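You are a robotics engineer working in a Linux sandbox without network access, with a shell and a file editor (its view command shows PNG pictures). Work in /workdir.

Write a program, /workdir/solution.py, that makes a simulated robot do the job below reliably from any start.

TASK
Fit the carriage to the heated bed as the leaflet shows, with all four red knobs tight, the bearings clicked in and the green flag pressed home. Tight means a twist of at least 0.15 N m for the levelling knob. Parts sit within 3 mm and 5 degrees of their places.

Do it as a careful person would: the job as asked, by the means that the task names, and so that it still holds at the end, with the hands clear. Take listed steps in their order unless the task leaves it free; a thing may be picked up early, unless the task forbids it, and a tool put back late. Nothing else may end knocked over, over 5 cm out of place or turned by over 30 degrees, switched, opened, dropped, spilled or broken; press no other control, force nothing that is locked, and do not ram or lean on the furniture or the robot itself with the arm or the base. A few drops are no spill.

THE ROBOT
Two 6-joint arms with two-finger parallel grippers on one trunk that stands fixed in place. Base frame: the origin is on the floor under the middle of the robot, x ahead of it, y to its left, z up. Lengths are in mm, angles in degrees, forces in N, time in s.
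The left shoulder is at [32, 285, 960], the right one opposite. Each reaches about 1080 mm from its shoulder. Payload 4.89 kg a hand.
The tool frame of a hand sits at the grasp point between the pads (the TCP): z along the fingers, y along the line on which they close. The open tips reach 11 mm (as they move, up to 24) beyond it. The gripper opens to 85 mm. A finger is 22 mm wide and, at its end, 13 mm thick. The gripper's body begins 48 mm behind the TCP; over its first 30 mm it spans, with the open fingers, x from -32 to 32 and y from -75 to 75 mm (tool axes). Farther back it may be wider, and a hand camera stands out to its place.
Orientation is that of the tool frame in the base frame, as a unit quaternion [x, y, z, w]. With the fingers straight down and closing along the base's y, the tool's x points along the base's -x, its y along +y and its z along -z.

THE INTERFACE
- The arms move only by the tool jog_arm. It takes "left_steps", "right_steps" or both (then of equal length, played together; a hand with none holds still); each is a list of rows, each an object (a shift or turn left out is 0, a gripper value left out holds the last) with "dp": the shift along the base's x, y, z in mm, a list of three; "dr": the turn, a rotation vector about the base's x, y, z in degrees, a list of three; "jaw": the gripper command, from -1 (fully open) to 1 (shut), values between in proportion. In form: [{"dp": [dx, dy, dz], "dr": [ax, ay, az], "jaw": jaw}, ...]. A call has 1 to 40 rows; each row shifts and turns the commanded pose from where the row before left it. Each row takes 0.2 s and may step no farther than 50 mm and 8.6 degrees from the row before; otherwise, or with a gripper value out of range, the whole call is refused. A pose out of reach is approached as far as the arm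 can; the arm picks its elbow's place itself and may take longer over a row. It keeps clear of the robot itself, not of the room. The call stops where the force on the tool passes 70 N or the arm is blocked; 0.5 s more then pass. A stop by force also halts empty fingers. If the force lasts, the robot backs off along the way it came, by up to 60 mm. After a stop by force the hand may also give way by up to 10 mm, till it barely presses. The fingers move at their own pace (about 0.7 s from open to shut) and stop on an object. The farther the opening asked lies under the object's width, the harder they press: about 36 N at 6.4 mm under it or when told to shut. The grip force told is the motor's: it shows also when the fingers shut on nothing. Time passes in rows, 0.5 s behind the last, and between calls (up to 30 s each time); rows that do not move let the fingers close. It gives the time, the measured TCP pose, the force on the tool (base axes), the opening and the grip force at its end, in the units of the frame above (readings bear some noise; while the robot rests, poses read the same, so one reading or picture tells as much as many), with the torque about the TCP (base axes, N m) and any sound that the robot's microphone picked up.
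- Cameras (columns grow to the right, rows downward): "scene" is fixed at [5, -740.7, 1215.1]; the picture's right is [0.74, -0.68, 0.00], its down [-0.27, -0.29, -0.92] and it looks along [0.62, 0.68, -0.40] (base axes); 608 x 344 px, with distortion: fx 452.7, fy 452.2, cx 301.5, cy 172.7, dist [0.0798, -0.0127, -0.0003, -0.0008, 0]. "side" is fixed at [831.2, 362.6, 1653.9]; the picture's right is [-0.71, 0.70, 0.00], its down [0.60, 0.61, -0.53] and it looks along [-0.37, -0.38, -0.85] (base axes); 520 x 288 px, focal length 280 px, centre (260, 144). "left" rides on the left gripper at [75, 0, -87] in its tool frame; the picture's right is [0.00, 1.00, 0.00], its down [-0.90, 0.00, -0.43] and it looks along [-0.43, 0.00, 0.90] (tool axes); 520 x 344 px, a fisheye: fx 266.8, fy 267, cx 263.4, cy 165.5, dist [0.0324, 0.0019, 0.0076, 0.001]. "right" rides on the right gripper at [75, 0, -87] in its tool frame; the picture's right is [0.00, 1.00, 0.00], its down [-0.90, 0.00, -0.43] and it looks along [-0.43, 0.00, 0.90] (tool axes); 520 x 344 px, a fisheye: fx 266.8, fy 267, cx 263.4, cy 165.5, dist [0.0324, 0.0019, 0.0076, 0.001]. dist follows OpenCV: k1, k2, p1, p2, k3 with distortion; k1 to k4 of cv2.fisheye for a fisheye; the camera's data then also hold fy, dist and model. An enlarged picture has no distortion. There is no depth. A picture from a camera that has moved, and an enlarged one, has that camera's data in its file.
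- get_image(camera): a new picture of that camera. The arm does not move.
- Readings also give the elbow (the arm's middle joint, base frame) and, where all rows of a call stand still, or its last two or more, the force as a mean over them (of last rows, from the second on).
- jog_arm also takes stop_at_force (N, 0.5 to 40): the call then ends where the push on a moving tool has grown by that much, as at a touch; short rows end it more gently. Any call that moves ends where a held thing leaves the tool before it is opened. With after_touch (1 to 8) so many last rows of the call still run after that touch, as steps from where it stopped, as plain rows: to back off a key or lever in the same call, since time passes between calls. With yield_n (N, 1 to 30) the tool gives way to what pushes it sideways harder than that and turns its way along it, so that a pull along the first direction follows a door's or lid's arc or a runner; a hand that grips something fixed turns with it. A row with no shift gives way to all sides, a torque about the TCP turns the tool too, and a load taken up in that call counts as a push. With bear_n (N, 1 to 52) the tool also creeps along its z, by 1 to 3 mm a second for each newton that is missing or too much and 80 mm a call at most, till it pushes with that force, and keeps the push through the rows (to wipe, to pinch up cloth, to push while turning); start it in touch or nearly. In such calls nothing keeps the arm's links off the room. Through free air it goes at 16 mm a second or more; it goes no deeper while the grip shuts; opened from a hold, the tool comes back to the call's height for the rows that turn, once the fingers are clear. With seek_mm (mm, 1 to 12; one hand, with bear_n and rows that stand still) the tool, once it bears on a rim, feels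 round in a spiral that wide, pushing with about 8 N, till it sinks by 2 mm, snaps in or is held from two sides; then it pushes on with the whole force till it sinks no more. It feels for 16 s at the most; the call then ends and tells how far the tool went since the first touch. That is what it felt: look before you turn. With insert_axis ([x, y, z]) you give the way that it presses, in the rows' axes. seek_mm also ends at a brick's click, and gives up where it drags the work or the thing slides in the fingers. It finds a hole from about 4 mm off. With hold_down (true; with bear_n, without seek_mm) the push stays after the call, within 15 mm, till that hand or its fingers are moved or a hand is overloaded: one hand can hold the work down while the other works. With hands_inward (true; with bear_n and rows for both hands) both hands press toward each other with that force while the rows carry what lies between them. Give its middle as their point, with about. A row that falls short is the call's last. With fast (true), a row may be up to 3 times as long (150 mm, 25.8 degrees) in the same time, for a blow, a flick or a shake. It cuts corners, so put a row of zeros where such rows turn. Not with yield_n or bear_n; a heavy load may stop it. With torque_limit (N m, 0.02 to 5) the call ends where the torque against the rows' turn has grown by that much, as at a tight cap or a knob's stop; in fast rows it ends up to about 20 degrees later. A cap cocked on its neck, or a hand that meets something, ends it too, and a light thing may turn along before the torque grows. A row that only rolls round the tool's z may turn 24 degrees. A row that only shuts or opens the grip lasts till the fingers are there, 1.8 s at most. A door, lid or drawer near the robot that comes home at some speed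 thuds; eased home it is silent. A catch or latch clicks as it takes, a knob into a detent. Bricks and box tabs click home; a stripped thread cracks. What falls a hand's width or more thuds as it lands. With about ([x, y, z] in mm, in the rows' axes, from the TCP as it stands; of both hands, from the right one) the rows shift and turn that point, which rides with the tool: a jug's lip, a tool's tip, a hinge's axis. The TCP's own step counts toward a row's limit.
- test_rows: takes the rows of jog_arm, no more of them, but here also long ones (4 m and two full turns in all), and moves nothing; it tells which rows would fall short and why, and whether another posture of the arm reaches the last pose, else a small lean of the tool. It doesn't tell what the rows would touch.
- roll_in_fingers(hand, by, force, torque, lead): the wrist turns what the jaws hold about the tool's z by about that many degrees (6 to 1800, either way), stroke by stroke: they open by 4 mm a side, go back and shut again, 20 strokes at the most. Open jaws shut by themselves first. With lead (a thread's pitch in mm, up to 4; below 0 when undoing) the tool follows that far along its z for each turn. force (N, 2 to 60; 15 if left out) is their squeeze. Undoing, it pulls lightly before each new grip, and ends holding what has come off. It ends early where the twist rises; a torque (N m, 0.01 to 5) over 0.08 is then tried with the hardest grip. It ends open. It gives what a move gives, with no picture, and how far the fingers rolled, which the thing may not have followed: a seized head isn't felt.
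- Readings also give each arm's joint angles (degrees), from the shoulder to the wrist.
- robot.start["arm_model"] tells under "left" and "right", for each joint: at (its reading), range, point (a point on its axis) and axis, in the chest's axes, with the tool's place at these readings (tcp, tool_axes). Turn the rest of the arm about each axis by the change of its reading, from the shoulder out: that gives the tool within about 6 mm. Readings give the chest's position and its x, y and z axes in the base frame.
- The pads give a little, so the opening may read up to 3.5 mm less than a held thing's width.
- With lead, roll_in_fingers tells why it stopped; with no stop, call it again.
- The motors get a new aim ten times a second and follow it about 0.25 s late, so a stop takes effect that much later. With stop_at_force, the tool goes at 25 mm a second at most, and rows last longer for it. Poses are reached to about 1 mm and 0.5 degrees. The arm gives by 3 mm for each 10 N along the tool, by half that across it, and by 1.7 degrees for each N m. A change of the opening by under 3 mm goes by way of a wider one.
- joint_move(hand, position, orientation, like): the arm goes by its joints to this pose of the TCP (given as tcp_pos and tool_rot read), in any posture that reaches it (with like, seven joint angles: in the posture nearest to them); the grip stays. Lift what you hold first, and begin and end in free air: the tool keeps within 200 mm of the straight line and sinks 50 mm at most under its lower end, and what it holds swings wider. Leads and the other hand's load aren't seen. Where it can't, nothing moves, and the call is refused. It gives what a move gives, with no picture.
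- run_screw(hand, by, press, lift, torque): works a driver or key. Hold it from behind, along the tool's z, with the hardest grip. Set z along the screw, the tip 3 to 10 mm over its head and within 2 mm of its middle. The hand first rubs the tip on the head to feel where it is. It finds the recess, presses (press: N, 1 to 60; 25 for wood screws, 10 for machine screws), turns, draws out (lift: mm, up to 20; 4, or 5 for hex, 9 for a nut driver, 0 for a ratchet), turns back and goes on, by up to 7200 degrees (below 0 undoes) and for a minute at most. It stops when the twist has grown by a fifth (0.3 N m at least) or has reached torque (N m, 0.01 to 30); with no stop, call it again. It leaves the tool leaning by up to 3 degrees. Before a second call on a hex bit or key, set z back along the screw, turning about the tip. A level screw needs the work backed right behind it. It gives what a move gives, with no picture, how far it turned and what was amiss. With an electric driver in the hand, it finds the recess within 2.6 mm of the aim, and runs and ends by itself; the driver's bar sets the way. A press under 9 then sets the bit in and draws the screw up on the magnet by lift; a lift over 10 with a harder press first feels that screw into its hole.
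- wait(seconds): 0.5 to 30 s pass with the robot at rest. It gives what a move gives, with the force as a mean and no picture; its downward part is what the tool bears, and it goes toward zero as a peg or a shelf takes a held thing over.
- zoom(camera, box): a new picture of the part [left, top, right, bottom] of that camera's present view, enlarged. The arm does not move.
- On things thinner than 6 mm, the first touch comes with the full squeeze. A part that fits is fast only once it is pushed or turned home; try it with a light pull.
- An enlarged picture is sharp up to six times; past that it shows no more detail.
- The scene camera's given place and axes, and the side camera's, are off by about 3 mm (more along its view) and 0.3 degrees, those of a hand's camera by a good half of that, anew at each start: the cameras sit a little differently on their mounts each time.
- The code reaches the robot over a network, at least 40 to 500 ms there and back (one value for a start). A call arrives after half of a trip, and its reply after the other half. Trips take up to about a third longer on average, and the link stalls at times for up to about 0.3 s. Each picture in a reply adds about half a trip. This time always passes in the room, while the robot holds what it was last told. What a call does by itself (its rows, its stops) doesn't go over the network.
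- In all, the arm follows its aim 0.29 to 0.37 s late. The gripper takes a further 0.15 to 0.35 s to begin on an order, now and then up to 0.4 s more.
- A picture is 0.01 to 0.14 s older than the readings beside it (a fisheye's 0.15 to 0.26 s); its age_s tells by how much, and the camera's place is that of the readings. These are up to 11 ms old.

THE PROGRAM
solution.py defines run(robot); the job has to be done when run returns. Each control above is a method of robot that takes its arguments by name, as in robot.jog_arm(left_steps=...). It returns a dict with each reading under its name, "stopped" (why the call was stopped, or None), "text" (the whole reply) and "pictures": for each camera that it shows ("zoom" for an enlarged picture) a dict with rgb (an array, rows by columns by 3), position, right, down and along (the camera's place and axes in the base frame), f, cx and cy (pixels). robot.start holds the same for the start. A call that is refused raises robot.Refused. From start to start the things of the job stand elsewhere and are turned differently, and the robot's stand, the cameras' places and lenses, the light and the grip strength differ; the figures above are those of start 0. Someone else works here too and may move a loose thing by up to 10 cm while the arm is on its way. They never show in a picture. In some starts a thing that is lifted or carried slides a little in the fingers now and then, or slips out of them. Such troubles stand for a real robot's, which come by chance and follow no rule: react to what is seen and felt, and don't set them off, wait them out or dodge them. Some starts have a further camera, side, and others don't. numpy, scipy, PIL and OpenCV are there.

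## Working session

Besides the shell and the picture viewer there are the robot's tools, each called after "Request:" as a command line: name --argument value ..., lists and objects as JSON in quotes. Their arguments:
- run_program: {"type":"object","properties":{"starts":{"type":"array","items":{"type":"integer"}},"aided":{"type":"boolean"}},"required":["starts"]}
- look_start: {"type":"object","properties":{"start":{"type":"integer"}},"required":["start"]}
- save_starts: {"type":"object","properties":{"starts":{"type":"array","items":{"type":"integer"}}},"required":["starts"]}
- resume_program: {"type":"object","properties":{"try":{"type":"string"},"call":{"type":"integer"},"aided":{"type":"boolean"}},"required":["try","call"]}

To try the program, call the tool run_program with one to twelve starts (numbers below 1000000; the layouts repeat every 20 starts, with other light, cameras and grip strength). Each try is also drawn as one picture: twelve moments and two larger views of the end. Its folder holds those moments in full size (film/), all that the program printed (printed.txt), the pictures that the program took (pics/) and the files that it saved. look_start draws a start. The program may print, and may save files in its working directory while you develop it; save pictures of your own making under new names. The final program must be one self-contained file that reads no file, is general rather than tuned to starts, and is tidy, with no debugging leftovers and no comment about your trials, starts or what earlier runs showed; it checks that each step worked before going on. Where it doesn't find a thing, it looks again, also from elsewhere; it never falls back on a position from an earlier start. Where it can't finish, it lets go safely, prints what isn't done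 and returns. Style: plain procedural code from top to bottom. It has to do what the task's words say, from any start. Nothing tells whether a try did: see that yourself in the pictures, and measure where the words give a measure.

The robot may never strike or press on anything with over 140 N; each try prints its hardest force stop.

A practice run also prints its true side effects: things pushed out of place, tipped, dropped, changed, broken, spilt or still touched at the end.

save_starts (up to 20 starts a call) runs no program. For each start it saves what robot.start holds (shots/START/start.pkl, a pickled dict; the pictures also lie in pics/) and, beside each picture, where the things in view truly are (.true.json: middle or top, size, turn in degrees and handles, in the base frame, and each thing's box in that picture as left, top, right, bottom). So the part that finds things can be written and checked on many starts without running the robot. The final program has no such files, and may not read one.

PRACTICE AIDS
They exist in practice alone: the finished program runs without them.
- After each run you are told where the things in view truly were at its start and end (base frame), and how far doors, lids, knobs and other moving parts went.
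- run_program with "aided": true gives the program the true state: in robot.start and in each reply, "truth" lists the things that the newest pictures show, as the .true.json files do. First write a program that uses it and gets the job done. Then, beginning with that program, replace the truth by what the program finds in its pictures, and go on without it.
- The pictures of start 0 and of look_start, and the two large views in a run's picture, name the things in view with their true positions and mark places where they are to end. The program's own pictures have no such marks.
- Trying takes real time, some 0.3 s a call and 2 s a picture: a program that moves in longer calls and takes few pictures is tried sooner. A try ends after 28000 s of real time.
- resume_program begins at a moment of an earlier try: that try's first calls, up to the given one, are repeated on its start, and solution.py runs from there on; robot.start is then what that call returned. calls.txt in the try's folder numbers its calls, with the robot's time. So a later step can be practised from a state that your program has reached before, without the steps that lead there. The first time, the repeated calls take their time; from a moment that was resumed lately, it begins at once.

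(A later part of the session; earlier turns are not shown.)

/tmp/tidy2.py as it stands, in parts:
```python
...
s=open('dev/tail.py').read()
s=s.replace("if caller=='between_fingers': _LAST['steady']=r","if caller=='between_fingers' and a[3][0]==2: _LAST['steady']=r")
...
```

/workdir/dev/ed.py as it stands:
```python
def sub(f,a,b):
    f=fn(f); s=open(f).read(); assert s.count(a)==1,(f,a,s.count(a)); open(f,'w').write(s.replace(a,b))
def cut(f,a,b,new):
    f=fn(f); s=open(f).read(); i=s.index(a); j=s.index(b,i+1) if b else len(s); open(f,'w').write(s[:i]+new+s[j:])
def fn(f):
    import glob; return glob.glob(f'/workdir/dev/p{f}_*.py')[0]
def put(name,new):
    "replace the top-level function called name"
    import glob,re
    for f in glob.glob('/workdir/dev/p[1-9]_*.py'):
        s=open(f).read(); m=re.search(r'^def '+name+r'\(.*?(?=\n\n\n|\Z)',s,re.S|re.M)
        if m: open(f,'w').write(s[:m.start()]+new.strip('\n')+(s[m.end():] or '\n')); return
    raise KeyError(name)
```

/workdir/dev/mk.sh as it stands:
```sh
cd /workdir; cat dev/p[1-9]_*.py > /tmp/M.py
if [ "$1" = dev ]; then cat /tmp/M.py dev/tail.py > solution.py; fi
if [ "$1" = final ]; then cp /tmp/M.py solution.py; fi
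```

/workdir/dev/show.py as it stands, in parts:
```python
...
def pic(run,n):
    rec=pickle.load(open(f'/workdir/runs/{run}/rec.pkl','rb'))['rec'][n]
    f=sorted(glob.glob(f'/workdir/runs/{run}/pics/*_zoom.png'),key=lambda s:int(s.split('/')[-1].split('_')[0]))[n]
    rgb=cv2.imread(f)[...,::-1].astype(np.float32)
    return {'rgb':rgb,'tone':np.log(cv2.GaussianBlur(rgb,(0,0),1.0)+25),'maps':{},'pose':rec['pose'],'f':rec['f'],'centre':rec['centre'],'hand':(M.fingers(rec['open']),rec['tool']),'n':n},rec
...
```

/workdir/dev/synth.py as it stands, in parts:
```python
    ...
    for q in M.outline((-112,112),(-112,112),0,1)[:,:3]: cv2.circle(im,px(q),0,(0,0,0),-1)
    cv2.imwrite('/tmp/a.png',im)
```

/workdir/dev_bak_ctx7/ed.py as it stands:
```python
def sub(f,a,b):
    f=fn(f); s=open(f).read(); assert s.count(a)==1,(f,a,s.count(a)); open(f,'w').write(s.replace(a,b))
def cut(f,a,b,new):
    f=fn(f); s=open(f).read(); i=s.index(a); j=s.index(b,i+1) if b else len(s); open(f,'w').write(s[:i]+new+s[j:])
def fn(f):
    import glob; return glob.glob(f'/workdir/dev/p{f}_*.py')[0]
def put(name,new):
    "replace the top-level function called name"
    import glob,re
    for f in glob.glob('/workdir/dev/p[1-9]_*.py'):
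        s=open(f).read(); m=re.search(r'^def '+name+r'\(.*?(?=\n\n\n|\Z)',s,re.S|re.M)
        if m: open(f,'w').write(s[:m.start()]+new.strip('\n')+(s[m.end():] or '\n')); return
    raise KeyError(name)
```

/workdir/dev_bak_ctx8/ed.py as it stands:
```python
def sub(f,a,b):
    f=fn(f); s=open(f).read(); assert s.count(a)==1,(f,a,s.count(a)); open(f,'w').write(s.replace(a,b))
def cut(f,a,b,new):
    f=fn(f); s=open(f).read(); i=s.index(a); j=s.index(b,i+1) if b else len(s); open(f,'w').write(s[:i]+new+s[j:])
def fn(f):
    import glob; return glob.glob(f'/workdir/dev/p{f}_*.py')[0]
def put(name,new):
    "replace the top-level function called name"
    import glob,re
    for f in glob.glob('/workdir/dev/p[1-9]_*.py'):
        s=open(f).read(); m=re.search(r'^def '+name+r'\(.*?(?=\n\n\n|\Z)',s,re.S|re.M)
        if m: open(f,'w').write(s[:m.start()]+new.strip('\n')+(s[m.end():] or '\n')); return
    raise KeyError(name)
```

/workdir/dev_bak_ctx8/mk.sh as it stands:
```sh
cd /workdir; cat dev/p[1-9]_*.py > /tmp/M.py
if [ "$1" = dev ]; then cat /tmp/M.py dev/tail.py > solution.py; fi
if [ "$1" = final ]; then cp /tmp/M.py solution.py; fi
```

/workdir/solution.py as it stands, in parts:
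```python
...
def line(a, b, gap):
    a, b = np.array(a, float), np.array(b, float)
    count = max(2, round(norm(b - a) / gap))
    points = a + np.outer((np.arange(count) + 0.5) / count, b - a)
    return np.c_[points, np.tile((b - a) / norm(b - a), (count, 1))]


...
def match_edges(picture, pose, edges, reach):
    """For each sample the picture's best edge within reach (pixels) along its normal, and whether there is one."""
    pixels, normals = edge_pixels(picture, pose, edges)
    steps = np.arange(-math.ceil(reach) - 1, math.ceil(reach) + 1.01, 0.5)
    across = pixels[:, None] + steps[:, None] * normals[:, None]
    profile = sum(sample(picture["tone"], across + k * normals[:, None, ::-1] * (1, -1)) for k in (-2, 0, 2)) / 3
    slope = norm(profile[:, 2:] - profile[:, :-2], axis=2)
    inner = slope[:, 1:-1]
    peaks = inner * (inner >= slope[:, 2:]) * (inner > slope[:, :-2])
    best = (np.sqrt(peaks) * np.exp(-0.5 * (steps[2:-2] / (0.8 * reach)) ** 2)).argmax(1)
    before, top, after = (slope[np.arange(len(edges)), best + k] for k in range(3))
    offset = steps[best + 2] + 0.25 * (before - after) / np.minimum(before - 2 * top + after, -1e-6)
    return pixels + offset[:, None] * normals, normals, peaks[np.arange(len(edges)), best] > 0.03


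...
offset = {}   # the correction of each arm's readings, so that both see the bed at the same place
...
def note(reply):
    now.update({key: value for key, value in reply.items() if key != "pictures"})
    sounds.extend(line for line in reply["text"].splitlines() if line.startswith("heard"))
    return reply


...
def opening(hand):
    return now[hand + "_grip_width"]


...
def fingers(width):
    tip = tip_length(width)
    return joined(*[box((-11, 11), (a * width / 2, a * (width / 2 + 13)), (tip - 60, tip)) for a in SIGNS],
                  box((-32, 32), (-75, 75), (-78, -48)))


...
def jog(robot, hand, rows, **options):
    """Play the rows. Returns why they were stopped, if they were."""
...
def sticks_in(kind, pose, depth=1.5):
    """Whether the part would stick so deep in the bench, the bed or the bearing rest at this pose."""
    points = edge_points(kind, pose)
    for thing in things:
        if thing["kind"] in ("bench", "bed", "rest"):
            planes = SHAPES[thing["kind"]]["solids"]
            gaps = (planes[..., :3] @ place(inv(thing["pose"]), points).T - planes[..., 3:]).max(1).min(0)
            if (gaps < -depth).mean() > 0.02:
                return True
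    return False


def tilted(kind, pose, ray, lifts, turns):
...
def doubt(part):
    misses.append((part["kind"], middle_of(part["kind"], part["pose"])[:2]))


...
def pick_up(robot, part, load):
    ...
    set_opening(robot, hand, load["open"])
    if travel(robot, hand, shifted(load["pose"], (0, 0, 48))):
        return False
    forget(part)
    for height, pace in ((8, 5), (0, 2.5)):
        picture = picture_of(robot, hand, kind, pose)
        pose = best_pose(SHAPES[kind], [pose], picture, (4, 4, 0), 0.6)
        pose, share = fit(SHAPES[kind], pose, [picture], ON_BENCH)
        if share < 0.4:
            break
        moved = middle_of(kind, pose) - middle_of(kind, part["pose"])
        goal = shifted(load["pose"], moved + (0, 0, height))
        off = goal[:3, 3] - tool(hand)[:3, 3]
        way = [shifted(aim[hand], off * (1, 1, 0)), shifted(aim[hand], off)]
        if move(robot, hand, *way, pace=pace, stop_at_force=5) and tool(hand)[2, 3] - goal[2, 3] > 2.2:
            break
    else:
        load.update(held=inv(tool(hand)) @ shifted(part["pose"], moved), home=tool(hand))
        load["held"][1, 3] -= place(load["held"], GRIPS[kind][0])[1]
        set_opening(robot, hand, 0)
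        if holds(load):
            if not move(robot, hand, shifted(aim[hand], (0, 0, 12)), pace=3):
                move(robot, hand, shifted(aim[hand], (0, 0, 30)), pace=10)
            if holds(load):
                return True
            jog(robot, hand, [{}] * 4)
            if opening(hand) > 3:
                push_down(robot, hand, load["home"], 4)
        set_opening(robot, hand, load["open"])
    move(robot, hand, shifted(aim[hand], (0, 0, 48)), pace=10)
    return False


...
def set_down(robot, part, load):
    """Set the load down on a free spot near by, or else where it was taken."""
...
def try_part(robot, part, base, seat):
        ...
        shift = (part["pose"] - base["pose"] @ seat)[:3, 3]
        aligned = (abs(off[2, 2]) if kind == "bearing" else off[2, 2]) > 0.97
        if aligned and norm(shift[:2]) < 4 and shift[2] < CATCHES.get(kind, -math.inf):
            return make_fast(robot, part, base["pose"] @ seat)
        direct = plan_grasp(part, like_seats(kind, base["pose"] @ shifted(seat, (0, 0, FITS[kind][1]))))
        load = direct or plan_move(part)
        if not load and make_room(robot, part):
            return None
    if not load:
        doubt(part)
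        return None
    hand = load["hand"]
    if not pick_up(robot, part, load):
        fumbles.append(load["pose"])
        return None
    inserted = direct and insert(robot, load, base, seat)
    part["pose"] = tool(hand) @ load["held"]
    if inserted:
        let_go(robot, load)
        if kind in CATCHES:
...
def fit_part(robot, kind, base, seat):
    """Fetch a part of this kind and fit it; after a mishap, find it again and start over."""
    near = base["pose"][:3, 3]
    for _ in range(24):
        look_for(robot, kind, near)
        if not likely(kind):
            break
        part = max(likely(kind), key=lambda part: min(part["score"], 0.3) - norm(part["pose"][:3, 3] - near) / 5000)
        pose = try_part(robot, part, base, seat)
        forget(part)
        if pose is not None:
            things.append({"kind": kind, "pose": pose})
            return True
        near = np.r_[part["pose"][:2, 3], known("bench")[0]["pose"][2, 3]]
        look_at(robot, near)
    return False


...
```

```bash
cd /workdir; cat > /tmp/e6.py <<'E'
from ed import *
sub(2,'''    offset = steps[best + 2] + 0.25''','''    found = steps[best + 2] + 0.25''')
sub(2,'''return pixels + offset[:, None] * normals''','''return pixels + found[:, None] * normals''')
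sub(3,'''sounds.extend(line for line in reply["text"].splitlines() if line.startswith("heard"))''','''sounds.extend(text for text in reply["text"].splitlines() if text.startswith("heard"))''')
sub(6,'''        if share < 0.4:
            break
''','''        if share < 0.4:
            print(f"The {kind} is no longer where it was measured.")
            break
''')
sub(6,'''                return True
            jog(robot, hand, [{}] * 4)
''','''                return True
            print(f"The {kind} slipped as it was lifted.")
            jog(robot, hand, [{}] * 4)
''')
sub(7,'''    if not load:
        doubt(part)
''','''    if not load:
        print(f"The {kind} is not where it was seen, or can't be taken there.")
        doubt(part)
''')
sub(7,'''    if opening(hand) > 3:
        set_down(robot, part, load)
    return None
''','''    if opening(hand) > 3:
        set_down(robot, part, load)
    else:
        print(f"The {kind} slipped out of the fingers.")
    return None
''')
sub(7,'''        near = np.r_[part["pose"][:2, 3]''','''        print(f"The {kind} is not fitted yet: looking for it again.")
        near = np.r_[part["pose"][:2, 3]''')
E
PYTHONPATH=dev python3 /tmp/e6.py; sh dev/mk.sh final; awk 'length>120' solution.py; python3 -c "
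import solution; print('ok')"; rm -rf __pycache__; grep -n "open(\|pickle\|truth\|_log" solution.py; sed -n '/^def pick_up/,/^def push_down/p' solution.py; sed -n '/^def look_closely/,$p' solution.py; cp -r dev dev_bak_ctx8b
```

```text
ok
def pick_up(robot, part, load):
    """Go down round the part, looking at it on the way, and lift it. False if it isn't in the hand then."""
    kind, hand, pose = part["kind"], load["hand"], part["pose"]
    use(robot, hand)
    set_opening(robot, hand, load["open"])
    if travel(robot, hand, shifted(load["pose"], (0, 0, 48))):
        return False
    forget(part)
    for height, pace in ((8, 5), (0, 2.5)):
        picture = picture_of(robot, hand, kind, pose)
        pose = best_pose(SHAPES[kind], [pose], picture, (4, 4, 0), 0.6)
        pose, share = fit(SHAPES[kind], pose, [picture], ON_BENCH)
        if share < 0.4:
            print(f"The {kind} is no longer where it was measured.")
            break
        moved = middle_of(kind, pose) - middle_of(kind, part["pose"])
        goal = shifted(load["pose"], moved + (0, 0, height))
        off = goal[:3, 3] - tool(hand)[:3, 3]
        way = [shifted(aim[hand], off * (1, 1, 0)), shifted(aim[hand], off)]
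        if move(robot, hand, *way, pace=pace, stop_at_force=5) and tool(hand)[2, 3] - goal[2, 3] > 2.2:
            break
    else:
        load.update(held=inv(tool(hand)) @ shifted(part["pose"], moved), home=tool(hand))
        load["held"][1, 3] -= place(load["held"], GRIPS[kind][0])[1]
        set_opening(robot, hand, 0)
        if holds(load):
            if not move(robot, hand, shifted(aim[hand], (0, 0, 12)), pace=3):
                move(robot, hand, shifted(aim[hand], (0, 0, 30)), pace=10)
            if holds(load):
                return True
            print(f"The {kind} slipped as it was lifted.")
            jog(robot, hand, [{}] * 4)
            if opening(hand) > 3:
                push_down(robot, hand, load["home"], 4)
        set_opening(robot, hand, load["open"])
    move(robot, hand, shifted(aim[hand], (0, 0, 48)), pace=10)
    return False


def push_down(robot, hand, goal, force):
def look_closely(robot, part):
    """Measure the part from near by. A round part that lies is seen best along its axis."""
    point, size, yaws = middle_of(part["kind"], part["pose"]), radius_of(part["kind"]), bed_yaws()
    if part["kind"] in ROUND and abs(part["pose"][2, 2]) < 0.7:
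        along = heading(part["pose"][:3, 2])
        yaws = sorted([along, along + 180], key=lambda yaw: abs(wrap(yaw - yaws[0]))) + [along + 90, along - 90]
    for height in (160, 230, 300):
        pictures = look_down(robot, hands_for(point), point, height + 1.2 * size, 1.1 * size + 28, yaws, (0, 30))
        if pictures:
            measure_rest(pictures, point)
            return locate(part, pictures[::-1])
    return False


def make_room(robot, part):
    """Move a small part that stands close to this one to a free spot. True if one was moved."""
    own = edge_points(part["kind"], part["pose"])
    gaps = [(norm(edge_points(kind, other["pose"])[:, None] - own, axis=2).min(), other)
            for kind in COUNTS if kind != "carriage" for other in likely(kind) if other is not part]
    for other in (other for gap, other in sorted(gaps, key=first) if gap < 30):
        load = look_closely(robot, other) and plan_move(other)
        if load and pick_up(robot, other, load):
            set_down(robot, other, load)
            parts.append(other)
            return True
        doubt(other)
    return False


def try_part(robot, part, base, seat):
    """Measure the part, take it and fit it. Returns its pose if that worked; if not, the part tells where it was left.

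    A part that can't be taken in a way that suits its seat is moved to a free spot, and turned over if need be.
    """
    kind, direct, load = part["kind"], None, None
    if look_closely(robot, part):
        off = inv(base["pose"] @ seat) @ part["pose"]
        shift = (part["pose"] - base["pose"] @ seat)[:3, 3]
        aligned = (abs(off[2, 2]) if kind == "bearing" else off[2, 2]) > 0.97
        if aligned and norm(shift[:2]) < 4 and shift[2] < CATCHES.get(kind, -math.inf):
            return make_fast(robot, part, base["pose"] @ seat)
        direct = plan_grasp(part, like_seats(kind, base["pose"] @ shifted(seat, (0, 0, FITS[kind][1]))))
        load = direct or plan_move(part)
        if not load and make_room(robot, part):
            return None
    if not load:
        print(f"The {kind} is not where it was seen, or can't be taken there.")
        doubt(part)
        return None
    hand = load["hand"]
    if not pick_up(robot, part, load):
        fumbles.append(load["pose"])
        return None
    inserted = direct and insert(robot, load, base, seat)
    part["pose"] = tool(hand) @ load["held"]
    if inserted:
        let_go(robot, load)
        if kind in CATCHES:
            return make_fast(robot, part, base["pose"] @ seat)
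        return seen_on_seat(robot, hand, kind, base["pose"] @ seat)
    if opening(hand) > 3:
        set_down(robot, part, load)
    else:
        print(f"The {kind} slipped out of the fingers.")
    return None


def fit_part(robot, kind, base, seat):
    """Fetch a part of this kind and fit it; after a mishap, find it again and start over."""
    near = base["pose"][:3, 3]
    for _ in range(24):
        look_for(robot, kind, near)
        if not likely(kind):
            break
        part = max(likely(kind), key=lambda part: min(part["score"], 0.3) - norm(part["pose"][:3, 3] - near) / 5000)
        pose = try_part(robot, part, base, seat)
        forget(part)
        if pose is not None:
            things.append({"kind": kind, "pose": pose})
            return True
        print(f"The {kind} is not fitted yet: looking for it again.")
        near = np.r_[part["pose"][:2, 3], known("bench")[0]["pose"][2, 3]]
        look_at(robot, near)
    return False


def prepare(robot):
    """Find the bed, tune both arms to it and look over what lies round it. False if the bed isn't found."""
    for x, y in ((500, 50), (500, -150), (550, 300), (350, 0), (700, 0)):
        if find_bed(robot, np.array([x, y, BENCH_GUESS])) and tune_arms(robot):
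            find_fixtures(robot, ["leaflet", "rest"])
            for point in bench_points():
                look_at(robot, point)
            return True
    return False


def let_go_safely(robot):
    """Lower what a hand still holds till it touches, open the fingers and lift the hands clear."""
    for hand in HANDS:
        aim[hand] = tool(hand)
        if now[hand + "_finger_force"] > 5 and opening(hand) > 3:
            move(robot, hand, shifted(aim[hand], (0, 0, BENCH_GUESS - aim[hand][2, 3])), pace=1.5, stop_at_force=4)
            set_opening(robot, hand, opening(hand) + 6)
        move(robot, hand, shifted(aim[hand], (0, 0, 50)), pace=10)


def run(robot):
    note(robot.start)
    for hand in HANDS:
        offset[hand], mount[hand], bias[hand] = np.eye(4), np.eye(4), np.zeros(6)
        aim[hand], lens[hand], arm[hand] = tool(hand), robot.start["pictures"][hand], robot.start["arm_model"][hand]
    todo = list(STEPS)
    try:
        amiss = None if prepare(robot) else "the heated bed was not found"
        while todo and not amiss:
            kind, base, seat = todo[0]
            if fit_part(robot, kind, known(base)[0], seat):
                todo.pop(0)
            else:
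                amiss = f"the {kind} could not be fitted"
    except robot.Refused as refusal:
        amiss = f"the robot refused a call ({refusal})"
        let_go_safely(robot)
    for hand in HANDS:
        travel(robot, hand, rest_pose(hand))
    if amiss:
        print(f"Not done: {amiss}. Still to be fitted: {', '.join(step[0] for step in todo)}.")
    else:
        print("All parts are fitted.")
```

Request:
run_program --starts '[193,194,195,196,198,200,206,217,228,229,247,259]'

```text
start 193: the program ran to its end; ended at 1912 s after 804 calls; force stops 0; side effects: none; picture: runs/035_start193/film.png
truly, at the start (base frame, mm): strain relief middle [737.0, -132.0, 748.0], turned -57.0 degrees; short spacer middle [718.0, -30.0, 747.0], turned 81.0 degrees; long spacer middle [658.0, -33.0, 749.0], turned 86.0 degrees; long spacer middle [420.0, -135.0, 749.0], turned -37.0 degrees; long spacer middle [392.0, -92.0, 749.0], turned -152.0 degrees; bed carriage middle [476.0, 343.0, 751.0], turned -4.0 degrees; linear bearing middle [656.0, 5.0, 748.0], turned -18.0 degrees; linear bearing middle [632.0, 391.0, 747.0], turned 48.0 degrees; linear bearing middle [479.0, 205.0, 747.0], turned 169.0 degrees; levelling knob middle [488.0, -226.0, 745.0], turned 25.0 degrees; levelling knob middle [460.0, -79.0, 745.0], turned -129.0 degrees; levelling knob middle [650.0, -141.0, 745.0], turned 16.0 degrees; levelling knob middle [576.0, -132.0, 745.0], turned 54.0 degrees; end stop flag middle [609.0, 235.0, 758.0], turned -82.0 degrees; heated bed middle [495.0, 70.0, 761.0], turned -90.0 degrees; bearing rest middle [670.0, 175.0, 749.0], turned -90.0 degrees
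truly, at the end (base frame, mm): strain relief middle [574.0, 139.0, 754.0], turned -90.0 degrees; short spacer middle [573.0, 149.0, 757.0], turned 31.0 degrees; long spacer middle [573.0, -7.0, 755.0], turned 13.0 degrees; long spacer middle [417.0, 149.0, 755.0], turned 107.0 degrees; long spacer middle [418.0, -8.0, 755.0], turned -40.0 degrees; bed carriage middle [495.0, 71.0, 775.0], turned -90.0 degrees; linear bearing middle [529.0, 103.0, 777.0], turned -90.0 degrees; linear bearing middle [461.0, 71.0, 778.0], turned -90.0 degrees; linear bearing middle [529.0, 39.0, 778.0], turned 90.0 degrees; levelling knob middle [417.0, 148.0, 773.0], turned 13.0 degrees; levelling knob middle [573.0, 149.0, 773.0], turned -31.0 degrees; levelling knob middle [573.0, -7.0, 773.0], turned -31.0 degrees; levelling knob middle [417.0, -8.0, 773.0], turned 64.0 degrees; end stop flag middle [473.0, 121.0, 787.0], turned -90.0 degrees; double gear middle [425.0, 580.0, 749.0], turned -59.0 degrees; gear spacer middle [405.0, 505.0, 753.0], turned 90.0 degrees
All parts are fitted.

start 194: the program ran to its end; ended at 1729 s after 828 calls; force stops 0; side effects: none; picture: runs/035_start194/film.png
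truly, at the start (base frame, mm): strain relief middle [446.0, -263.0, 748.0], turned -152.0 degrees; short spacer middle [263.0, -60.0, 747.0], turned -54.0 degrees; long spacer middle [487.0, 154.0, 749.0], turned -83.0 degrees; long spacer middle [531.0, -107.0, 749.0], turned -75.0 degrees; long spacer middle [367.0, -113.0, 749.0], turned -150.0 degrees; bed carriage middle [389.0, 289.0, 751.0], turned 77.0 degrees; linear bearing middle [648.0, -50.0, 748.0], turned -134.0 degrees; linear bearing middle [635.0, 112.0, 748.0], turned 97.0 degrees; linear bearing middle [518.0, 41.0, 748.0], turned -134.0 degrees; levelling knob middle [351.0, -207.0, 745.0], turned 25.0 degrees; levelling knob middle [541.0, -195.0, 745.0], turned -149.0 degrees; levelling knob middle [452.0, -140.0, 745.0], turned -173.0 degrees; levelling knob middle [384.0, -273.0, 745.0], turned 175.0 degrees; end stop flag middle [357.0, -154.0, 758.0], turned 75.0 degrees; bearing rest middle [570.0, 125.0, 749.0], turned -90.0 degrees; bed leaflet middle [781.0, 33.0, 873.0], turned -79.0 degrees
truly, at the end (base frame, mm): strain relief middle [474.0, 90.0, 754.0], turned -90.0 degrees; short spacer middle [473.0, 99.0, 757.0], turned -124.0 degrees; long spacer middle [316.0, -58.0, 755.0], turned 143.0 degrees; long spacer middle [316.0, 99.0, 755.0], turned -132.0 degrees; long spacer middle [473.0, -58.0, 755.0], turned -78.0 degrees; bed carriage middle [394.0, 22.0, 775.0], turned -90.0 degrees; linear bearing middle [360.0, 22.0, 778.0], turned 90.0 degrees; linear bearing middle [428.0, 54.0, 777.0], turned 90.0 degrees; linear bearing middle [428.0, -10.0, 778.0], turned 91.0 degrees; levelling knob middle [317.0, -57.0, 773.0], turned -74.0 degrees; levelling knob middle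 [473.0, -57.0, 773.0], turned -169.0 degrees; levelling knob middle [473.0, 99.0, 773.0], turned 151.0 degrees; levelling knob middle [317.0, 99.0, 773.0], turned 175.0 degrees; end stop flag middle [373.0, 72.0, 787.0], turned -90.0 degrees; double gear middle [325.0, 530.0, 749.0], turned -59.0 degrees; gear train base middle [360.0, 730.0, 779.0], turned -90.0 degrees
All parts are fitted.

start 195: the program ran to its end; ended at 1748 s after 845 calls; force stops 0; side effects: none; picture: runs/035_start195/film.png
truly, at the start (base frame, mm): strain relief middle [661.0, -220.0, 748.0], turned 171.0 degrees; short spacer middle [251.0, -261.0, 747.0], turned 75.0 degrees; long spacer middle [509.0, 196.0, 749.0], turned 148.0 degrees; long spacer middle [606.0, -112.0, 749.0], turned 67.0 degrees; long spacer middle [395.0, -220.0, 749.0], turned 99.0 degrees; bed carriage middle [368.0, 244.0, 751.0], turned -81.0 degrees; linear bearing middle [564.0, 208.0, 751.0], turned 9.0 degrees; linear bearing middle [588.0, 326.0, 747.0], turned -45.0 degrees; linear bearing middle [627.0, 37.0, 755.0], turned -82.0 degrees; levelling knob middle [382.0, -163.0, 745.0], turned 16.0 degrees; levelling knob middle [314.0, -269.0, 745.0], turned -149.0 degrees; levelling knob middle [526.0, -137.0, 745.0], turned 175.0 degrees; levelling knob middle [527.0, -219.0, 745.0], turned 68.0 degrees; end stop flag middle [539.0, -30.0, 758.0], turned -150.0 degrees; bearing rest middle [620.0, 84.0, 749.0], turned -82.0 degrees; bed leaflet middle [782.0, 72.0, 873.0], turned -89.0 degrees
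truly, at the end (base frame, mm): strain relief middle [474.0, 90.0, 754.0], turned -90.0 degrees; short spacer middle [473.0, 99.0, 757.0], turned 159.0 degrees; long spacer middle [472.0, -58.0, 755.0], turned -167.0 degrees; long spacer middle [317.0, 99.0, 755.0], turned 48.0 degrees; long spacer middle [316.0, -57.0, 755.0], turned 61.0 degrees; bed carriage middle [395.0, 20.0, 775.0], turned -90.0 degrees; linear bearing middle [429.0, 52.0, 777.0], turned -90.0 degrees; linear bearing middle [361.0, 20.0, 778.0], turned -90.0 degrees; linear bearing middle [429.0, -12.0, 778.0], turned -91.0 degrees; levelling knob middle [473.0, 99.0, 773.0], turned -13.0 degrees; levelling knob middle [317.0, 99.0, 773.0], turned -88.0 degrees; levelling knob middle [317.0, -57.0, 773.0], turned 102.0 degrees; levelling knob middle [473.0, -57.0, 773.0], turned -67.0 degrees; end stop flag middle [374.0, 70.0, 787.0], turned -90.0 degrees; double gear middle [325.0, 530.0, 749.0], turned -59.0 degrees; gear train base middle [360.0, 730.0, 779.0], turned -90.0 degrees
The long spacer is no longer where it was measured.
The long spacer is not fitted yet: looking for it again.
The knob slipped out of the fingers.
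The knob is not fitted yet: looking for it again.
All parts are fitted.

start 196: the program ran to its end; ended at 1795 s after 874 calls; force stops 0; side effects: none; picture: runs/035_start196/film.png
truly, at the start (base frame, mm): strain relief middle [538.0, -250.0, 748.0], turned 138.0 degrees; short spacer middle [453.0, -272.0, 747.0], turned 76.0 degrees; long spacer middle [521.0, -11.0, 749.0], turned -60.0 degrees; long spacer middle [329.0, -124.0, 749.0], turned -107.0 degrees; long spacer middle [261.0, -182.0, 749.0], turned 152.0 degrees; bed carriage middle [373.0, 248.0, 751.0], turned -86.0 degrees; linear bearing middle [619.0, 179.0, 747.0], turned -120.0 degrees; linear bearing middle [504.0, 298.0, 747.0], turned -124.0 degrees; linear bearing middle [434.0, -121.0, 747.0], turned -179.0 degrees; levelling knob middle [421.0, -210.0, 745.0], turned -116.0 degrees; levelling knob middle [292.0, -297.0, 745.0], turned 16.0 degrees; levelling knob middle [347.0, -212.0, 745.0], turned 2.0 degrees; levelling knob middle [608.0, -109.0, 745.0], turned 83.0 degrees; end stop flag middle [489.0, -136.0, 758.0], turned -146.0 degrees; bed leaflet middle [771.0, 53.0, 873.0], turned -88.0 degrees; bearing rest middle [570.0, 125.0, 749.0], turned -90.0 degrees
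truly, at the end (base frame, mm): strain relief middle [474.0, 88.0, 754.0], turned -90.0 degrees; short spacer middle [473.0, 98.0, 757.0], turned 180.0 degrees; long spacer middle [472.0, -58.0, 755.0], turned -75.0 degrees; long spacer middle [316.0, -58.0, 755.0], turned -140.0 degrees; long spacer middle [317.0, 97.0, 755.0], turned 155.0 degrees; bed carriage middle [395.0, 19.0, 775.0], turned -90.0 degrees; linear bearing middle [429.0, 51.0, 777.0], turned 90.0 degrees; linear bearing middle [361.0, 19.0, 778.0], turned 91.0 degrees; linear bearing middle [429.0, -13.0, 778.0], turned -89.0 degrees; levelling knob middle [472.0, 98.0, 773.0], turned -142.0 degrees; levelling knob middle [316.0, 98.0, 773.0], turned -8.0 degrees; levelling knob middle [317.0, -58.0, 773.0], turned -8.0 degrees; levelling knob middle [473.0, -58.0, 773.0], turned 44.0 degrees; end stop flag middle [373.0, 69.0, 787.0], turned -90.0 degrees; double gear middle [325.0, 530.0, 749.0], turned -59.0 degrees; gear train base middle [360.0, 730.0, 779.0], turned -90.0 degrees
The carriage slipped as it was lifted.
The carriage is not fitted yet: looking for it again.
The bearing slipped as it was lifted.
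The bearing is not fitted yet: looking for it again.
All parts are fitted.

start 198: the program ran to its end; ended at 1755 s after 813 calls; force stops 0; side effects: none; picture: runs/035_start198/film.png
truly, at the start (base frame, mm): strain relief middle [499.0, -149.0, 748.0], turned -80.0 degrees; short spacer middle [575.0, -124.0, 747.0], turned 113.0 degrees; long spacer middle [564.0, -8.0, 749.0], turned -44.0 degrees; long spacer middle [565.0, 45.0, 749.0], turned 25.0 degrees; long spacer middle [527.0, 44.0, 749.0], turned -40.0 degrees; bed carriage middle [366.0, 291.0, 751.0], turned -167.0 degrees; linear bearing middle [516.0, 225.0, 747.0], turned -92.0 degrees; linear bearing middle [718.0, 238.0, 748.0], turned -116.0 degrees; linear bearing middle [545.0, 165.0, 747.0], turned -128.0 degrees; levelling knob middle [389.0, -176.0, 745.0], turned -30.0 degrees; levelling knob middle [388.0, -246.0, 745.0], turned -119.0 degrees; levelling knob middle [278.0, -227.0, 745.0], turned -139.0 degrees; levelling knob middle [626.0, -287.0, 745.0], turned -8.0 degrees; end stop flag middle [321.0, -163.0, 758.0], turned -170.0 degrees; bearing rest middle [629.0, 120.0, 749.0], turned -92.0 degrees; bed leaflet middle [779.0, -6.0, 873.0], turned -89.0 degrees
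truly, at the end (base frame, mm): strain relief middle [473.0, 88.0, 754.0], turned -90.0 degrees; short spacer middle [472.0, 98.0, 757.0], turned 16.0 degrees; long spacer middle [316.0, -59.0, 755.0], turned -167.0 degrees; long spacer middle [317.0, 97.0, 755.0], turned -59.0 degrees; long spacer middle [472.0, -58.0, 755.0], turned 65.0 degrees; bed carriage middle [394.0, 20.0, 775.0], turned -90.0 degrees; linear bearing middle [428.0, 52.0, 777.0], turned -90.0 degrees; linear bearing middle [360.0, 20.0, 778.0], turned -90.0 degrees; linear bearing middle [428.0, -12.0, 778.0], turned 90.0 degrees; levelling knob middle [472.0, 98.0, 773.0], turned -82.0 degrees; levelling knob middle [317.0, -58.0, 773.0], turned -117.0 degrees; levelling knob middle [473.0, -58.0, 773.0], turned -112.0 degrees; levelling knob middle [316.0, 98.0, 773.0], turned 85.0 degrees; end stop flag middle [373.0, 70.0, 787.0], turned -90.0 degrees; double gear middle [325.0, 530.0, 749.0], turned -59.0 degrees; gear train base middle [360.0, 730.0, 779.0], turned -90.0 degrees
All parts are fitted.

start 200: the program ran to its end; ended at 1648 s after 819 calls; force stops 0; side effects: none; picture: runs/035_start200/film.png
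truly, at the start (base frame, mm): strain relief middle [566.0, 245.0, 748.0], turned -90.0 degrees; short spacer middle [669.0, -127.0, 747.0], turned -117.0 degrees; long spacer middle [332.0, -199.0, 749.0], turned 62.0 degrees; long spacer middle [422.0, -113.0, 749.0], turned 120.0 degrees; long spacer middle [476.0, -297.0, 749.0], turned 11.0 degrees; bed carriage middle [435.0, 269.0, 751.0], turned 175.0 degrees; linear bearing middle [688.0, 281.0, 747.0], turned -78.0 degrees; linear bearing middle [613.0, -110.0, 747.0], turned 106.0 degrees; linear bearing middle [671.0, -15.0, 747.0], turned -84.0 degrees; levelling knob middle [383.0, -188.0, 745.0], turned 18.0 degrees; levelling knob middle [402.0, -267.0, 745.0], turned 31.0 degrees; levelling knob middle [491.0, -191.0, 745.0], turned 167.0 degrees; levelling knob middle [598.0, -298.0, 745.0], turned -42.0 degrees; end stop flag middle [624.0, 83.0, 766.0], turned -165.0 degrees; bearing rest middle [620.0, 125.0, 749.0], turned -90.0 degrees; thumb nut middle [600.0, 510.0, 746.0], turned 90.0 degrees
truly, at the end (base frame, mm): strain relief middle [525.0, 89.0, 754.0], turned -90.0 degrees; short spacer middle [523.0, 97.0, 757.0], turned -29.0 degrees; long spacer middle [367.0, -57.0, 755.0], turned 44.0 degrees; long spacer middle [523.0, -58.0, 755.0], turned 112.0 degrees; long spacer middle [368.0, 98.0, 755.0], turned -13.0 degrees; bed carriage middle [445.0, 19.0, 775.0], turned -90.0 degrees; linear bearing middle [411.0, 20.0, 778.0], turned -90.0 degrees; linear bearing middle [479.0, -13.0, 778.0], turned 90.0 degrees; linear bearing middle [479.0, 51.0, 777.0], turned -90.0 degrees; levelling knob middle [367.0, -58.0, 773.0], turned 2.0 degrees; levelling knob middle [523.0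, -58.0, 773.0], turned 0.0 degrees; levelling knob middle [523.0, 98.0, 773.0], turned 127.0 degrees; levelling knob middle [367.0, 98.0, 773.0], turned -132.0 degrees; end stop flag middle [424.0, 69.0, 787.0], turned 91.0 degrees; double gear middle [375.0, 530.0, 749.0], turned -59.0 degrees; gear train base middle [410.0, 730.0, 779.0], turned -90.0 degrees
The bearing is no longer where it was measured.
The bearing is not fitted yet: looking for it again.
All parts are fitted.

start 206: the program ran to its end; ended at 2058 s after 817 calls; force stops 0; side effects: none; picture: runs/035_start206/film.png
truly, at the start (base frame, mm): strain relief middle [520.0, -49.0, 748.0], turned 171.0 degrees; short spacer middle [622.0, -59.0, 747.0], turned -136.0 degrees; long spacer middle [516.0, -148.0, 749.0], turned -32.0 degrees; long spacer middle [562.0, -158.0, 749.0], turned -129.0 degrees; long spacer middle [669.0, -63.0, 749.0], turned -62.0 degrees; bed carriage middle [813.0, 350.0, 751.0], turned -48.0 degrees; linear bearing middle [735.0, 45.0, 747.0], turned -138.0 degrees; linear bearing middle [722.0, -48.0, 747.0], turned -171.0 degrees; linear bearing middle [946.0, 277.0, 747.0], turned -11.0 degrees; levelling knob middle [597.0, -117.0, 745.0], turned 135.0 degrees; levelling knob middle [491.0, 77.0, 745.0], turned 151.0 degrees; levelling knob middle [405.0, -13.0, 745.0], turned -46.0 degrees; levelling knob middle [571.0, -12.0, 745.0], turned 33.0 degrees; end stop flag middle [582.0, -219.0, 758.0], turned 150.0 degrees; heated bed middle [647.0, 159.0, 761.0], turned -135.0 degrees; bed leaflet middle [880.0, -142.0, 873.0], turned -143.0 degrees
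truly, at the end (base frame, mm): strain relief middle [751.0, 151.0, 754.0], turned -135.0 degrees; short spacer middle [757.0, 158.0, 757.0], turned -43.0 degrees; long spacer middle [647.0, 269.0, 755.0], turned 32.0 degrees; long spacer middle [537.0, 159.0, 755.0], turned -143.0 degrees; long spacer middle [647.0, 49.0, 755.0], turned -88.0 degrees; bed carriage middle [647.0, 159.0, 775.0], turned -135.0 degrees; linear bearing middle [649.0, 112.0, 778.0], turned 45.0 degrees; linear bearing middle [694.0, 157.0, 777.0], turned -135.0 degrees; linear bearing middle [623.0, 183.0, 778.0], turned 45.0 degrees; levelling knob middle [646.0, 49.0, 773.0], turned 91.0 degrees; levelling knob middle [757.0, 158.0, 773.0], turned 120.0 degrees; levelling knob middle [647.0, 269.0, 773.0], turned -9.0 degrees; levelling knob middle [536.0, 159.0, 773.0], turned -145.0 degrees; end stop flag middle [667.0, 210.0, 787.0], turned -135.0 degrees
The knob slipped out of the fingers.
The knob is not fitted yet: looking for it again.
All parts are fitted.

start 217: the program ran to its end; ended at 1750 s after 815 calls; force stops 0; side effects: none; picture: runs/035_start217/film.png
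truly, at the start (base frame, mm): strain relief middle [557.0, -129.0, 748.0], turned -3.0 degrees; short spacer middle [387.0, -149.0, 747.0], turned 0.0 degrees; long spacer middle [433.0, -146.0, 749.0], turned 165.0 degrees; long spacer middle [486.0, -150.0, 749.0], turned -122.0 degrees; long spacer middle [682.0, -276.0, 749.0], turned 10.0 degrees; bed carriage middle [473.0, 282.0, 751.0], turned -103.0 degrees; linear bearing middle [718.0, 69.0, 751.0], turned 163.0 degrees; linear bearing middle [625.0, 338.0, 747.0], turned 18.0 degrees; linear bearing middle [677.0, -170.0, 747.0], turned -161.0 degrees; levelling knob middle [551.0, -225.0, 745.0], turned 171.0 degrees; levelling knob middle [398.0, -201.0, 745.0], turned -93.0 degrees; levelling knob middle [695.0, -106.0, 745.0], turned 133.0 degrees; levelling knob middle [528.0, -300.0, 745.0], turned 54.0 degrees; end stop flag middle [744.0, 237.0, 758.0], turned 11.0 degrees; heated bed middle [495.0, 20.0, 761.0], turned -90.0 degrees; bearing rest middle [676.0, 95.0, 749.0], turned -85.0 degrees
truly, at the end (base frame, mm): strain relief middle [574.0, 90.0, 754.0], turned -89.0 degrees; short spacer middle [573.0, 99.0, 757.0], turned 92.0 degrees; long spacer middle [417.0, -58.0, 755.0], turned -172.0 degrees; long spacer middle [573.0, -57.0, 755.0], turned -49.0 degrees; long spacer middle [417.0, 98.0, 755.0], turned 112.0 degrees; bed carriage middle [494.0, 21.0, 775.0], turned -90.0 degrees; linear bearing middle [528.0, -11.0, 778.0], turned 90.0 degrees; linear bearing middle [460.0, 21.0, 778.0], turned -90.0 degrees; linear bearing middle [528.0, 53.0, 777.0], turned -90.0 degrees; levelling knob middle [573.0, -57.0, 773.0], turned 101.0 degrees; levelling knob middle [417.0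, -58.0, 773.0], turned -96.0 degrees; levelling knob middle [573.0, 99.0, 773.0], turned 173.0 degrees; levelling knob middle [417.0, 98.0, 773.0], turned 54.0 degrees; end stop flag middle [473.0, 71.0, 787.0], turned -90.0 degrees; double gear middle [425.0, 530.0, 749.0], turned -59.0 degrees; gear train base middle [460.0, 730.0, 779.0], turned -90.0 degrees
All parts are fitted.

start 228: the program ran to its end; ended at 1878 s after 809 calls; force stops 0; side effects: none; picture: runs/035_start228/film.png
truly, at the start (base frame, mm): strain relief middle [562.0, -161.0, 748.0], turned 76.0 degrees; short spacer middle [441.0, -109.0, 747.0], turned 22.0 degrees; long spacer middle [486.0, -162.0, 749.0], turned 3.0 degrees; long spacer middle [542.0, -93.0, 749.0], turned 42.0 degrees; long spacer middle [609.0, -70.0, 749.0], turned -143.0 degrees; bed carriage middle [740.0, 264.0, 751.0], turned 31.0 degrees; linear bearing middle [708.0, -6.0, 754.0], turned -44.0 degrees; linear bearing middle [944.0, 125.0, 747.0], turned -143.0 degrees; linear bearing middle [801.0, 123.0, 747.0], turned -136.0 degrees; levelling knob middle [400.0, -63.0, 745.0], turned -123.0 degrees; levelling knob middle [442.0, -223.0, 745.0], turned 75.0 degrees; levelling knob middle [470.0, -18.0, 745.0], turned 69.0 degrees; levelling knob middle [350.0, 4.0, 745.0], turned 144.0 degrees; end stop flag middle [525.0, -122.0, 758.0], turned 52.0 degrees; heated bed middle [576.0, 88.0, 761.0], turned -135.0 degrees; bearing rest middle [762.0, 15.0, 749.0], turned -136.0 degrees
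truly, at the end (base frame, mm): strain relief middle [680.0, 82.0, 754.0], turned -135.0 degrees; short spacer middle [686.0, 89.0, 757.0], turned 62.0 degrees; long spacer middle [576.0, 199.0, 755.0], turned 73.0 degrees; long spacer middle [466.0, 88.0, 755.0], turned -12.0 degrees; long spacer middle [576.0, -22.0, 755.0], turned -112.0 degrees; bed carriage middle [576.0, 88.0, 775.0], turned -135.0 degrees; linear bearing middle [578.0, 42.0, 778.0], turned -135.0 degrees; linear bearing middle [552.0, 112.0, 778.0], turned -135.0 degrees; linear bearing middle [623.0, 87.0, 777.0], turned -135.0 degrees; levelling knob middle [466.0, 88.0, 773.0], turned -137.0 degrees; levelling knob middle [576.0, 199.0, 773.0], turned -43.0 degrees; levelling knob middle [686.0, 89.0, 773.0], turned 35.0 degrees; levelling knob middle [576.0, -22.0, 773.0], turned 116.0 degrees; end stop flag middle [595.0, 139.0, 787.0], turned -135.0 degrees
The bearing is not fitted yet: looking for it again.
All parts are fitted.

start 229: the program ran to its end; ended at 1665 s after 810 calls; force stops 0; side effects: none; picture: runs/035_start229/film.png
truly, at the start (base frame, mm): strain relief middle [624.0, -106.0, 748.0], turned 178.0 degrees; short spacer middle [619.0, -24.0, 747.0], turned 67.0 degrees; long spacer middle [355.0, -73.0, 749.0], turned 98.0 degrees; long spacer middle [319.0, 84.0, 749.0], turned 99.0 degrees; long spacer middle [532.0, -69.0, 749.0], turned 79.0 degrees; bed carriage middle [428.0, 335.0, 751.0], turned -87.0 degrees; linear bearing middle [503.0, 215.0, 747.0], turned -3.0 degrees; linear bearing middle [662.0, 59.0, 747.0], turned 100.0 degrees; linear bearing middle [560.0, 272.0, 747.0], turned 116.0 degrees; levelling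 knob middle [523.0, -172.0, 745.0], turned 158.0 degrees; levelling knob middle [623.0, -163.0, 745.0], turned -53.0 degrees; levelling knob middle [449.0, -111.0, 745.0], turned -162.0 degrees; levelling knob middle [353.0, -164.0, 745.0], turned 177.0 degrees; end stop flag middle [692.0, -40.0, 758.0], turned 88.0 degrees; bearing rest middle [620.0, 175.0, 749.0], turned -90.0 degrees; bed leaflet middle [794.0, 195.0, 873.0], turned -90.0 degrees
truly, at the end (base frame, mm): strain relief middle [525.0, 139.0, 754.0], turned -90.0 degrees; short spacer middle [524.0, 148.0, 757.0], turned -159.0 degrees; long spacer middle [367.0, 149.0, 755.0], turned -169.0 degrees; long spacer middle [523.0, -8.0, 755.0], turned 86.0 degrees; long spacer middle [367.0, -8.0, 755.0], turned -33.0 degrees; bed carriage middle [446.0, 71.0, 775.0], turned -90.0 degrees; linear bearing middle [480.0, 39.0, 778.0], turned -90.0 degrees; linear bearing middle [480.0, 103.0, 777.0], turned -90.0 degrees; linear bearing middle [412.0, 71.0, 778.0], turned 90.0 degrees; levelling knob middle [523.0, -8.0, 773.0], turned 135.0 degrees; levelling knob middle [368.0, 148.0, 773.0], turned -63.0 degrees; levelling knob middle [524.0, 148.0, 773.0], turned -12.0 degrees; levelling knob middle [367.0, -8.0, 773.0], turned 169.0 degrees; end stop flag middle [425.0, 121.0, 787.0], turned 90.0 degrees; double gear middle [375.0, 580.0, 749.0], turned -59.0 degrees; gear spacer middle [355.0, 505.0, 753.0], turned 90.0 degrees
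All parts are fitted.

start 247: the program ran to its end; ended at 1672 s after 772 calls; force stops 0; side effects: none; picture: runs/035_start247/film.png
truly, at the start (base frame, mm): strain relief middle [672.0, -218.0, 748.0], turned 7.0 degrees; short spacer middle [478.0, -228.0, 747.0], turned -123.0 degrees; long spacer middle [488.0, -66.0, 749.0], turned -11.0 degrees; long spacer middle [517.0, -132.0, 749.0], turned 93.0 degrees; long spacer middle [582.0, -50.0, 749.0], turned 69.0 degrees; bed carriage middle [424.0, 328.0, 751.0], turned 45.0 degrees; linear bearing middle [666.0, 260.0, 747.0], turned 125.0 degrees; linear bearing middle [584.0, 270.0, 747.0], turned 107.0 degrees; linear bearing middle [579.0, 159.0, 750.0], turned 140.0 degrees; levelling knob middle [458.0, -132.0, 745.0], turned -45.0 degrees; levelling knob middle [355.0, -192.0, 745.0], turned 139.0 degrees; levelling knob middle [672.0, -162.0, 745.0], turned -108.0 degrees; levelling knob middle [655.0, -12.0, 745.0], turned -91.0 degrees; end stop flag middle [632.0, 163.0, 764.0], turned -172.0 degrees; bearing rest middle [620.0, 175.0, 749.0], turned -90.0 degrees; bed leaflet middle [834.0, 118.0, 873.0], turned -85.0 degrees
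truly, at the end (base frame, mm): strain relief middle [523.0, 140.0, 754.0], turned -90.0 degrees; short spacer middle [522.0, 149.0, 757.0], turned -20.0 degrees; long spacer middle [522.0, -7.0, 755.0], turned -67.0 degrees; long spacer middle [367.0, 148.0, 755.0], turned -179.0 degrees; long spacer middle [366.0, -7.0, 755.0], turned 73.0 degrees; bed carriage middle [444.0, 70.0, 775.0], turned -90.0 degrees; linear bearing middle [410.0, 71.0, 778.0], turned 90.0 degrees; linear bearing middle [478.0, 102.0, 777.0], turned 90.0 degrees; linear bearing middle [478.0, 38.0, 778.0], turned 90.0 degrees; levelling knob middle [522.0, 149.0, 773.0], turned -65.0 degrees; levelling knob middle [522.0, -7.0, 773.0], turned 116.0 degrees; levelling knob middle [366.0, 149.0, 773.0], turned -126.0 degrees; levelling knob middle [366.0, -7.0, 773.0], turned 167.0 degrees; end stop flag middle [423.0, 121.0, 787.0], turned 89.0 degrees; double gear middle [375.0, 580.0, 749.0], turned -59.0 degrees; gear spacer middle [355.0, 505.0, 753.0], turned 90.0 degrees
The bearing slipped as it was lifted.
The bearing is not fitted yet: looking for it again.
All parts are fitted.

start 259: the program ran to its end; ended at 1641 s after 803 calls; force stops 0; side effects: none; picture: runs/035_start259/film.png
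truly, at the start (base frame, mm): strain relief middle [588.0, -325.0, 748.0], turned -74.0 degrees; short spacer middle [374.0, -265.0, 747.0], turned 179.0 degrees; long spacer middle [413.0, -214.0, 749.0], turned -32.0 degrees; long spacer middle [618.0, -155.0, 749.0], turned -24.0 degrees; long spacer middle [611.0, -249.0, 749.0], turned 54.0 degrees; bed carriage middle [380.0, 157.0, 751.0], turned -1.0 degrees; linear bearing middle [579.0, -164.0, 753.0], turned -76.0 degrees; linear bearing middle [559.0, -38.0, 755.0], turned -89.0 degrees; linear bearing middle [555.0, 119.0, 747.0], turned -165.0 degrees; levelling knob middle [359.0, -366.0, 745.0], turned -57.0 degrees; levelling knob middle [288.0, -347.0, 745.0], turned 141.0 degrees; levelling knob middle [506.0, -301.0, 745.0], turned 48.0 degrees; levelling knob middle [307.0, -261.0, 745.0], turned 82.0 degrees; end stop flag middle [268.0, -19.0, 758.0], turned -155.0 degrees; bed leaflet middle [747.0, -40.0, 873.0], turned -91.0 degrees; bearing rest middle [560.0, -66.0, 749.0], turned -89.0 degrees
truly, at the end (base frame, mm): strain relief middle [474.0, -11.0, 754.0], turned -91.0 degrees; short spacer middle [473.0, -2.0, 757.0], turned 102.0 degrees; long spacer middle [472.0, -158.0, 755.0], turned -64.0 degrees; long spacer middle [316.0, -158.0, 755.0], turned -1.0 degrees; long spacer middle [317.0, -2.0, 755.0], turned 89.0 degrees; bed carriage middle [395.0, -80.0, 775.0], turned -90.0 degrees; linear bearing middle [429.0, -47.0, 777.0], turned -90.0 degrees; linear bearing middle [429.0, -111.0, 778.0], turned -89.0 degrees; linear bearing middle [361.0, -80.0, 778.0], turned 91.0 degrees; levelling knob middle [317.0, -2.0, 773.0], turned -45.0 degrees; levelling knob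 middle [473.0, -158.0, 773.0], turned 117.0 degrees; levelling knob middle [317.0, -158.0, 773.0], turned 32.0 degrees; levelling knob middle [473.0, -2.0, 773.0], turned 128.0 degrees; end stop flag middle [372.0, -30.0, 787.0], turned -90.0 degrees; gear train base middle [360.0, 630.0, 779.0], turned -90.0 degrees; bridge pillar middle [488.0, 580.0, 764.0], turned 90.0 degrees
All parts are fitted.
```

```bash
cd /workdir; cmp solution.py runs/035_start228/solution.py && echo same; python3 - <<'E'
import glob,cv2,numpy as np,re
def zooms(run): return sorted(glob.glob(f'/workdir/runs/{run}/pics/*_zoom.png'),key=lambda s:int(s.split('/')[-1].split('_')[0]))
def sheet(items,cols,size,out):
    ims=[]
    for f,label in items:
        im=cv2.imread(f); s=size/max(im.shape[:2]); im=cv2.resize(im,None,fx=s,fy=s,interpolation=cv2.INTER_AREA)
        c=np.zeros((size,size,3),np.uint8); c[:im.shape[0],:im.shape[1]]=im[:size,:size]; cv2.putText(c,label,(2,14),0,0.5,(0,255,255),1); ims.append(c)
    while len(ims)%cols: ims.append(ims[0]*0)
    cv2.imwrite(out,np.vstack([np.hstack(ims[i:i+cols]) for i in range(0,len(ims),cols)]))
z=zooms('035_start228'); times=[l.split()[1] for l in open('/workdir/runs/035_start228/calls.txt') if 'zoom' in l]
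sheet([(f,t+' s') for f,t in zip(z,times)][-32:],8,200,'/tmp/a.png')
runs=sorted(r.split('/')[-1] for r in glob.glob('/workdir/runs/035_*'))
sheet([(zooms(r)[-1],r[-3:]) for r in runs],4,340,'/tmp/b.png')
E
```

```text
same
```

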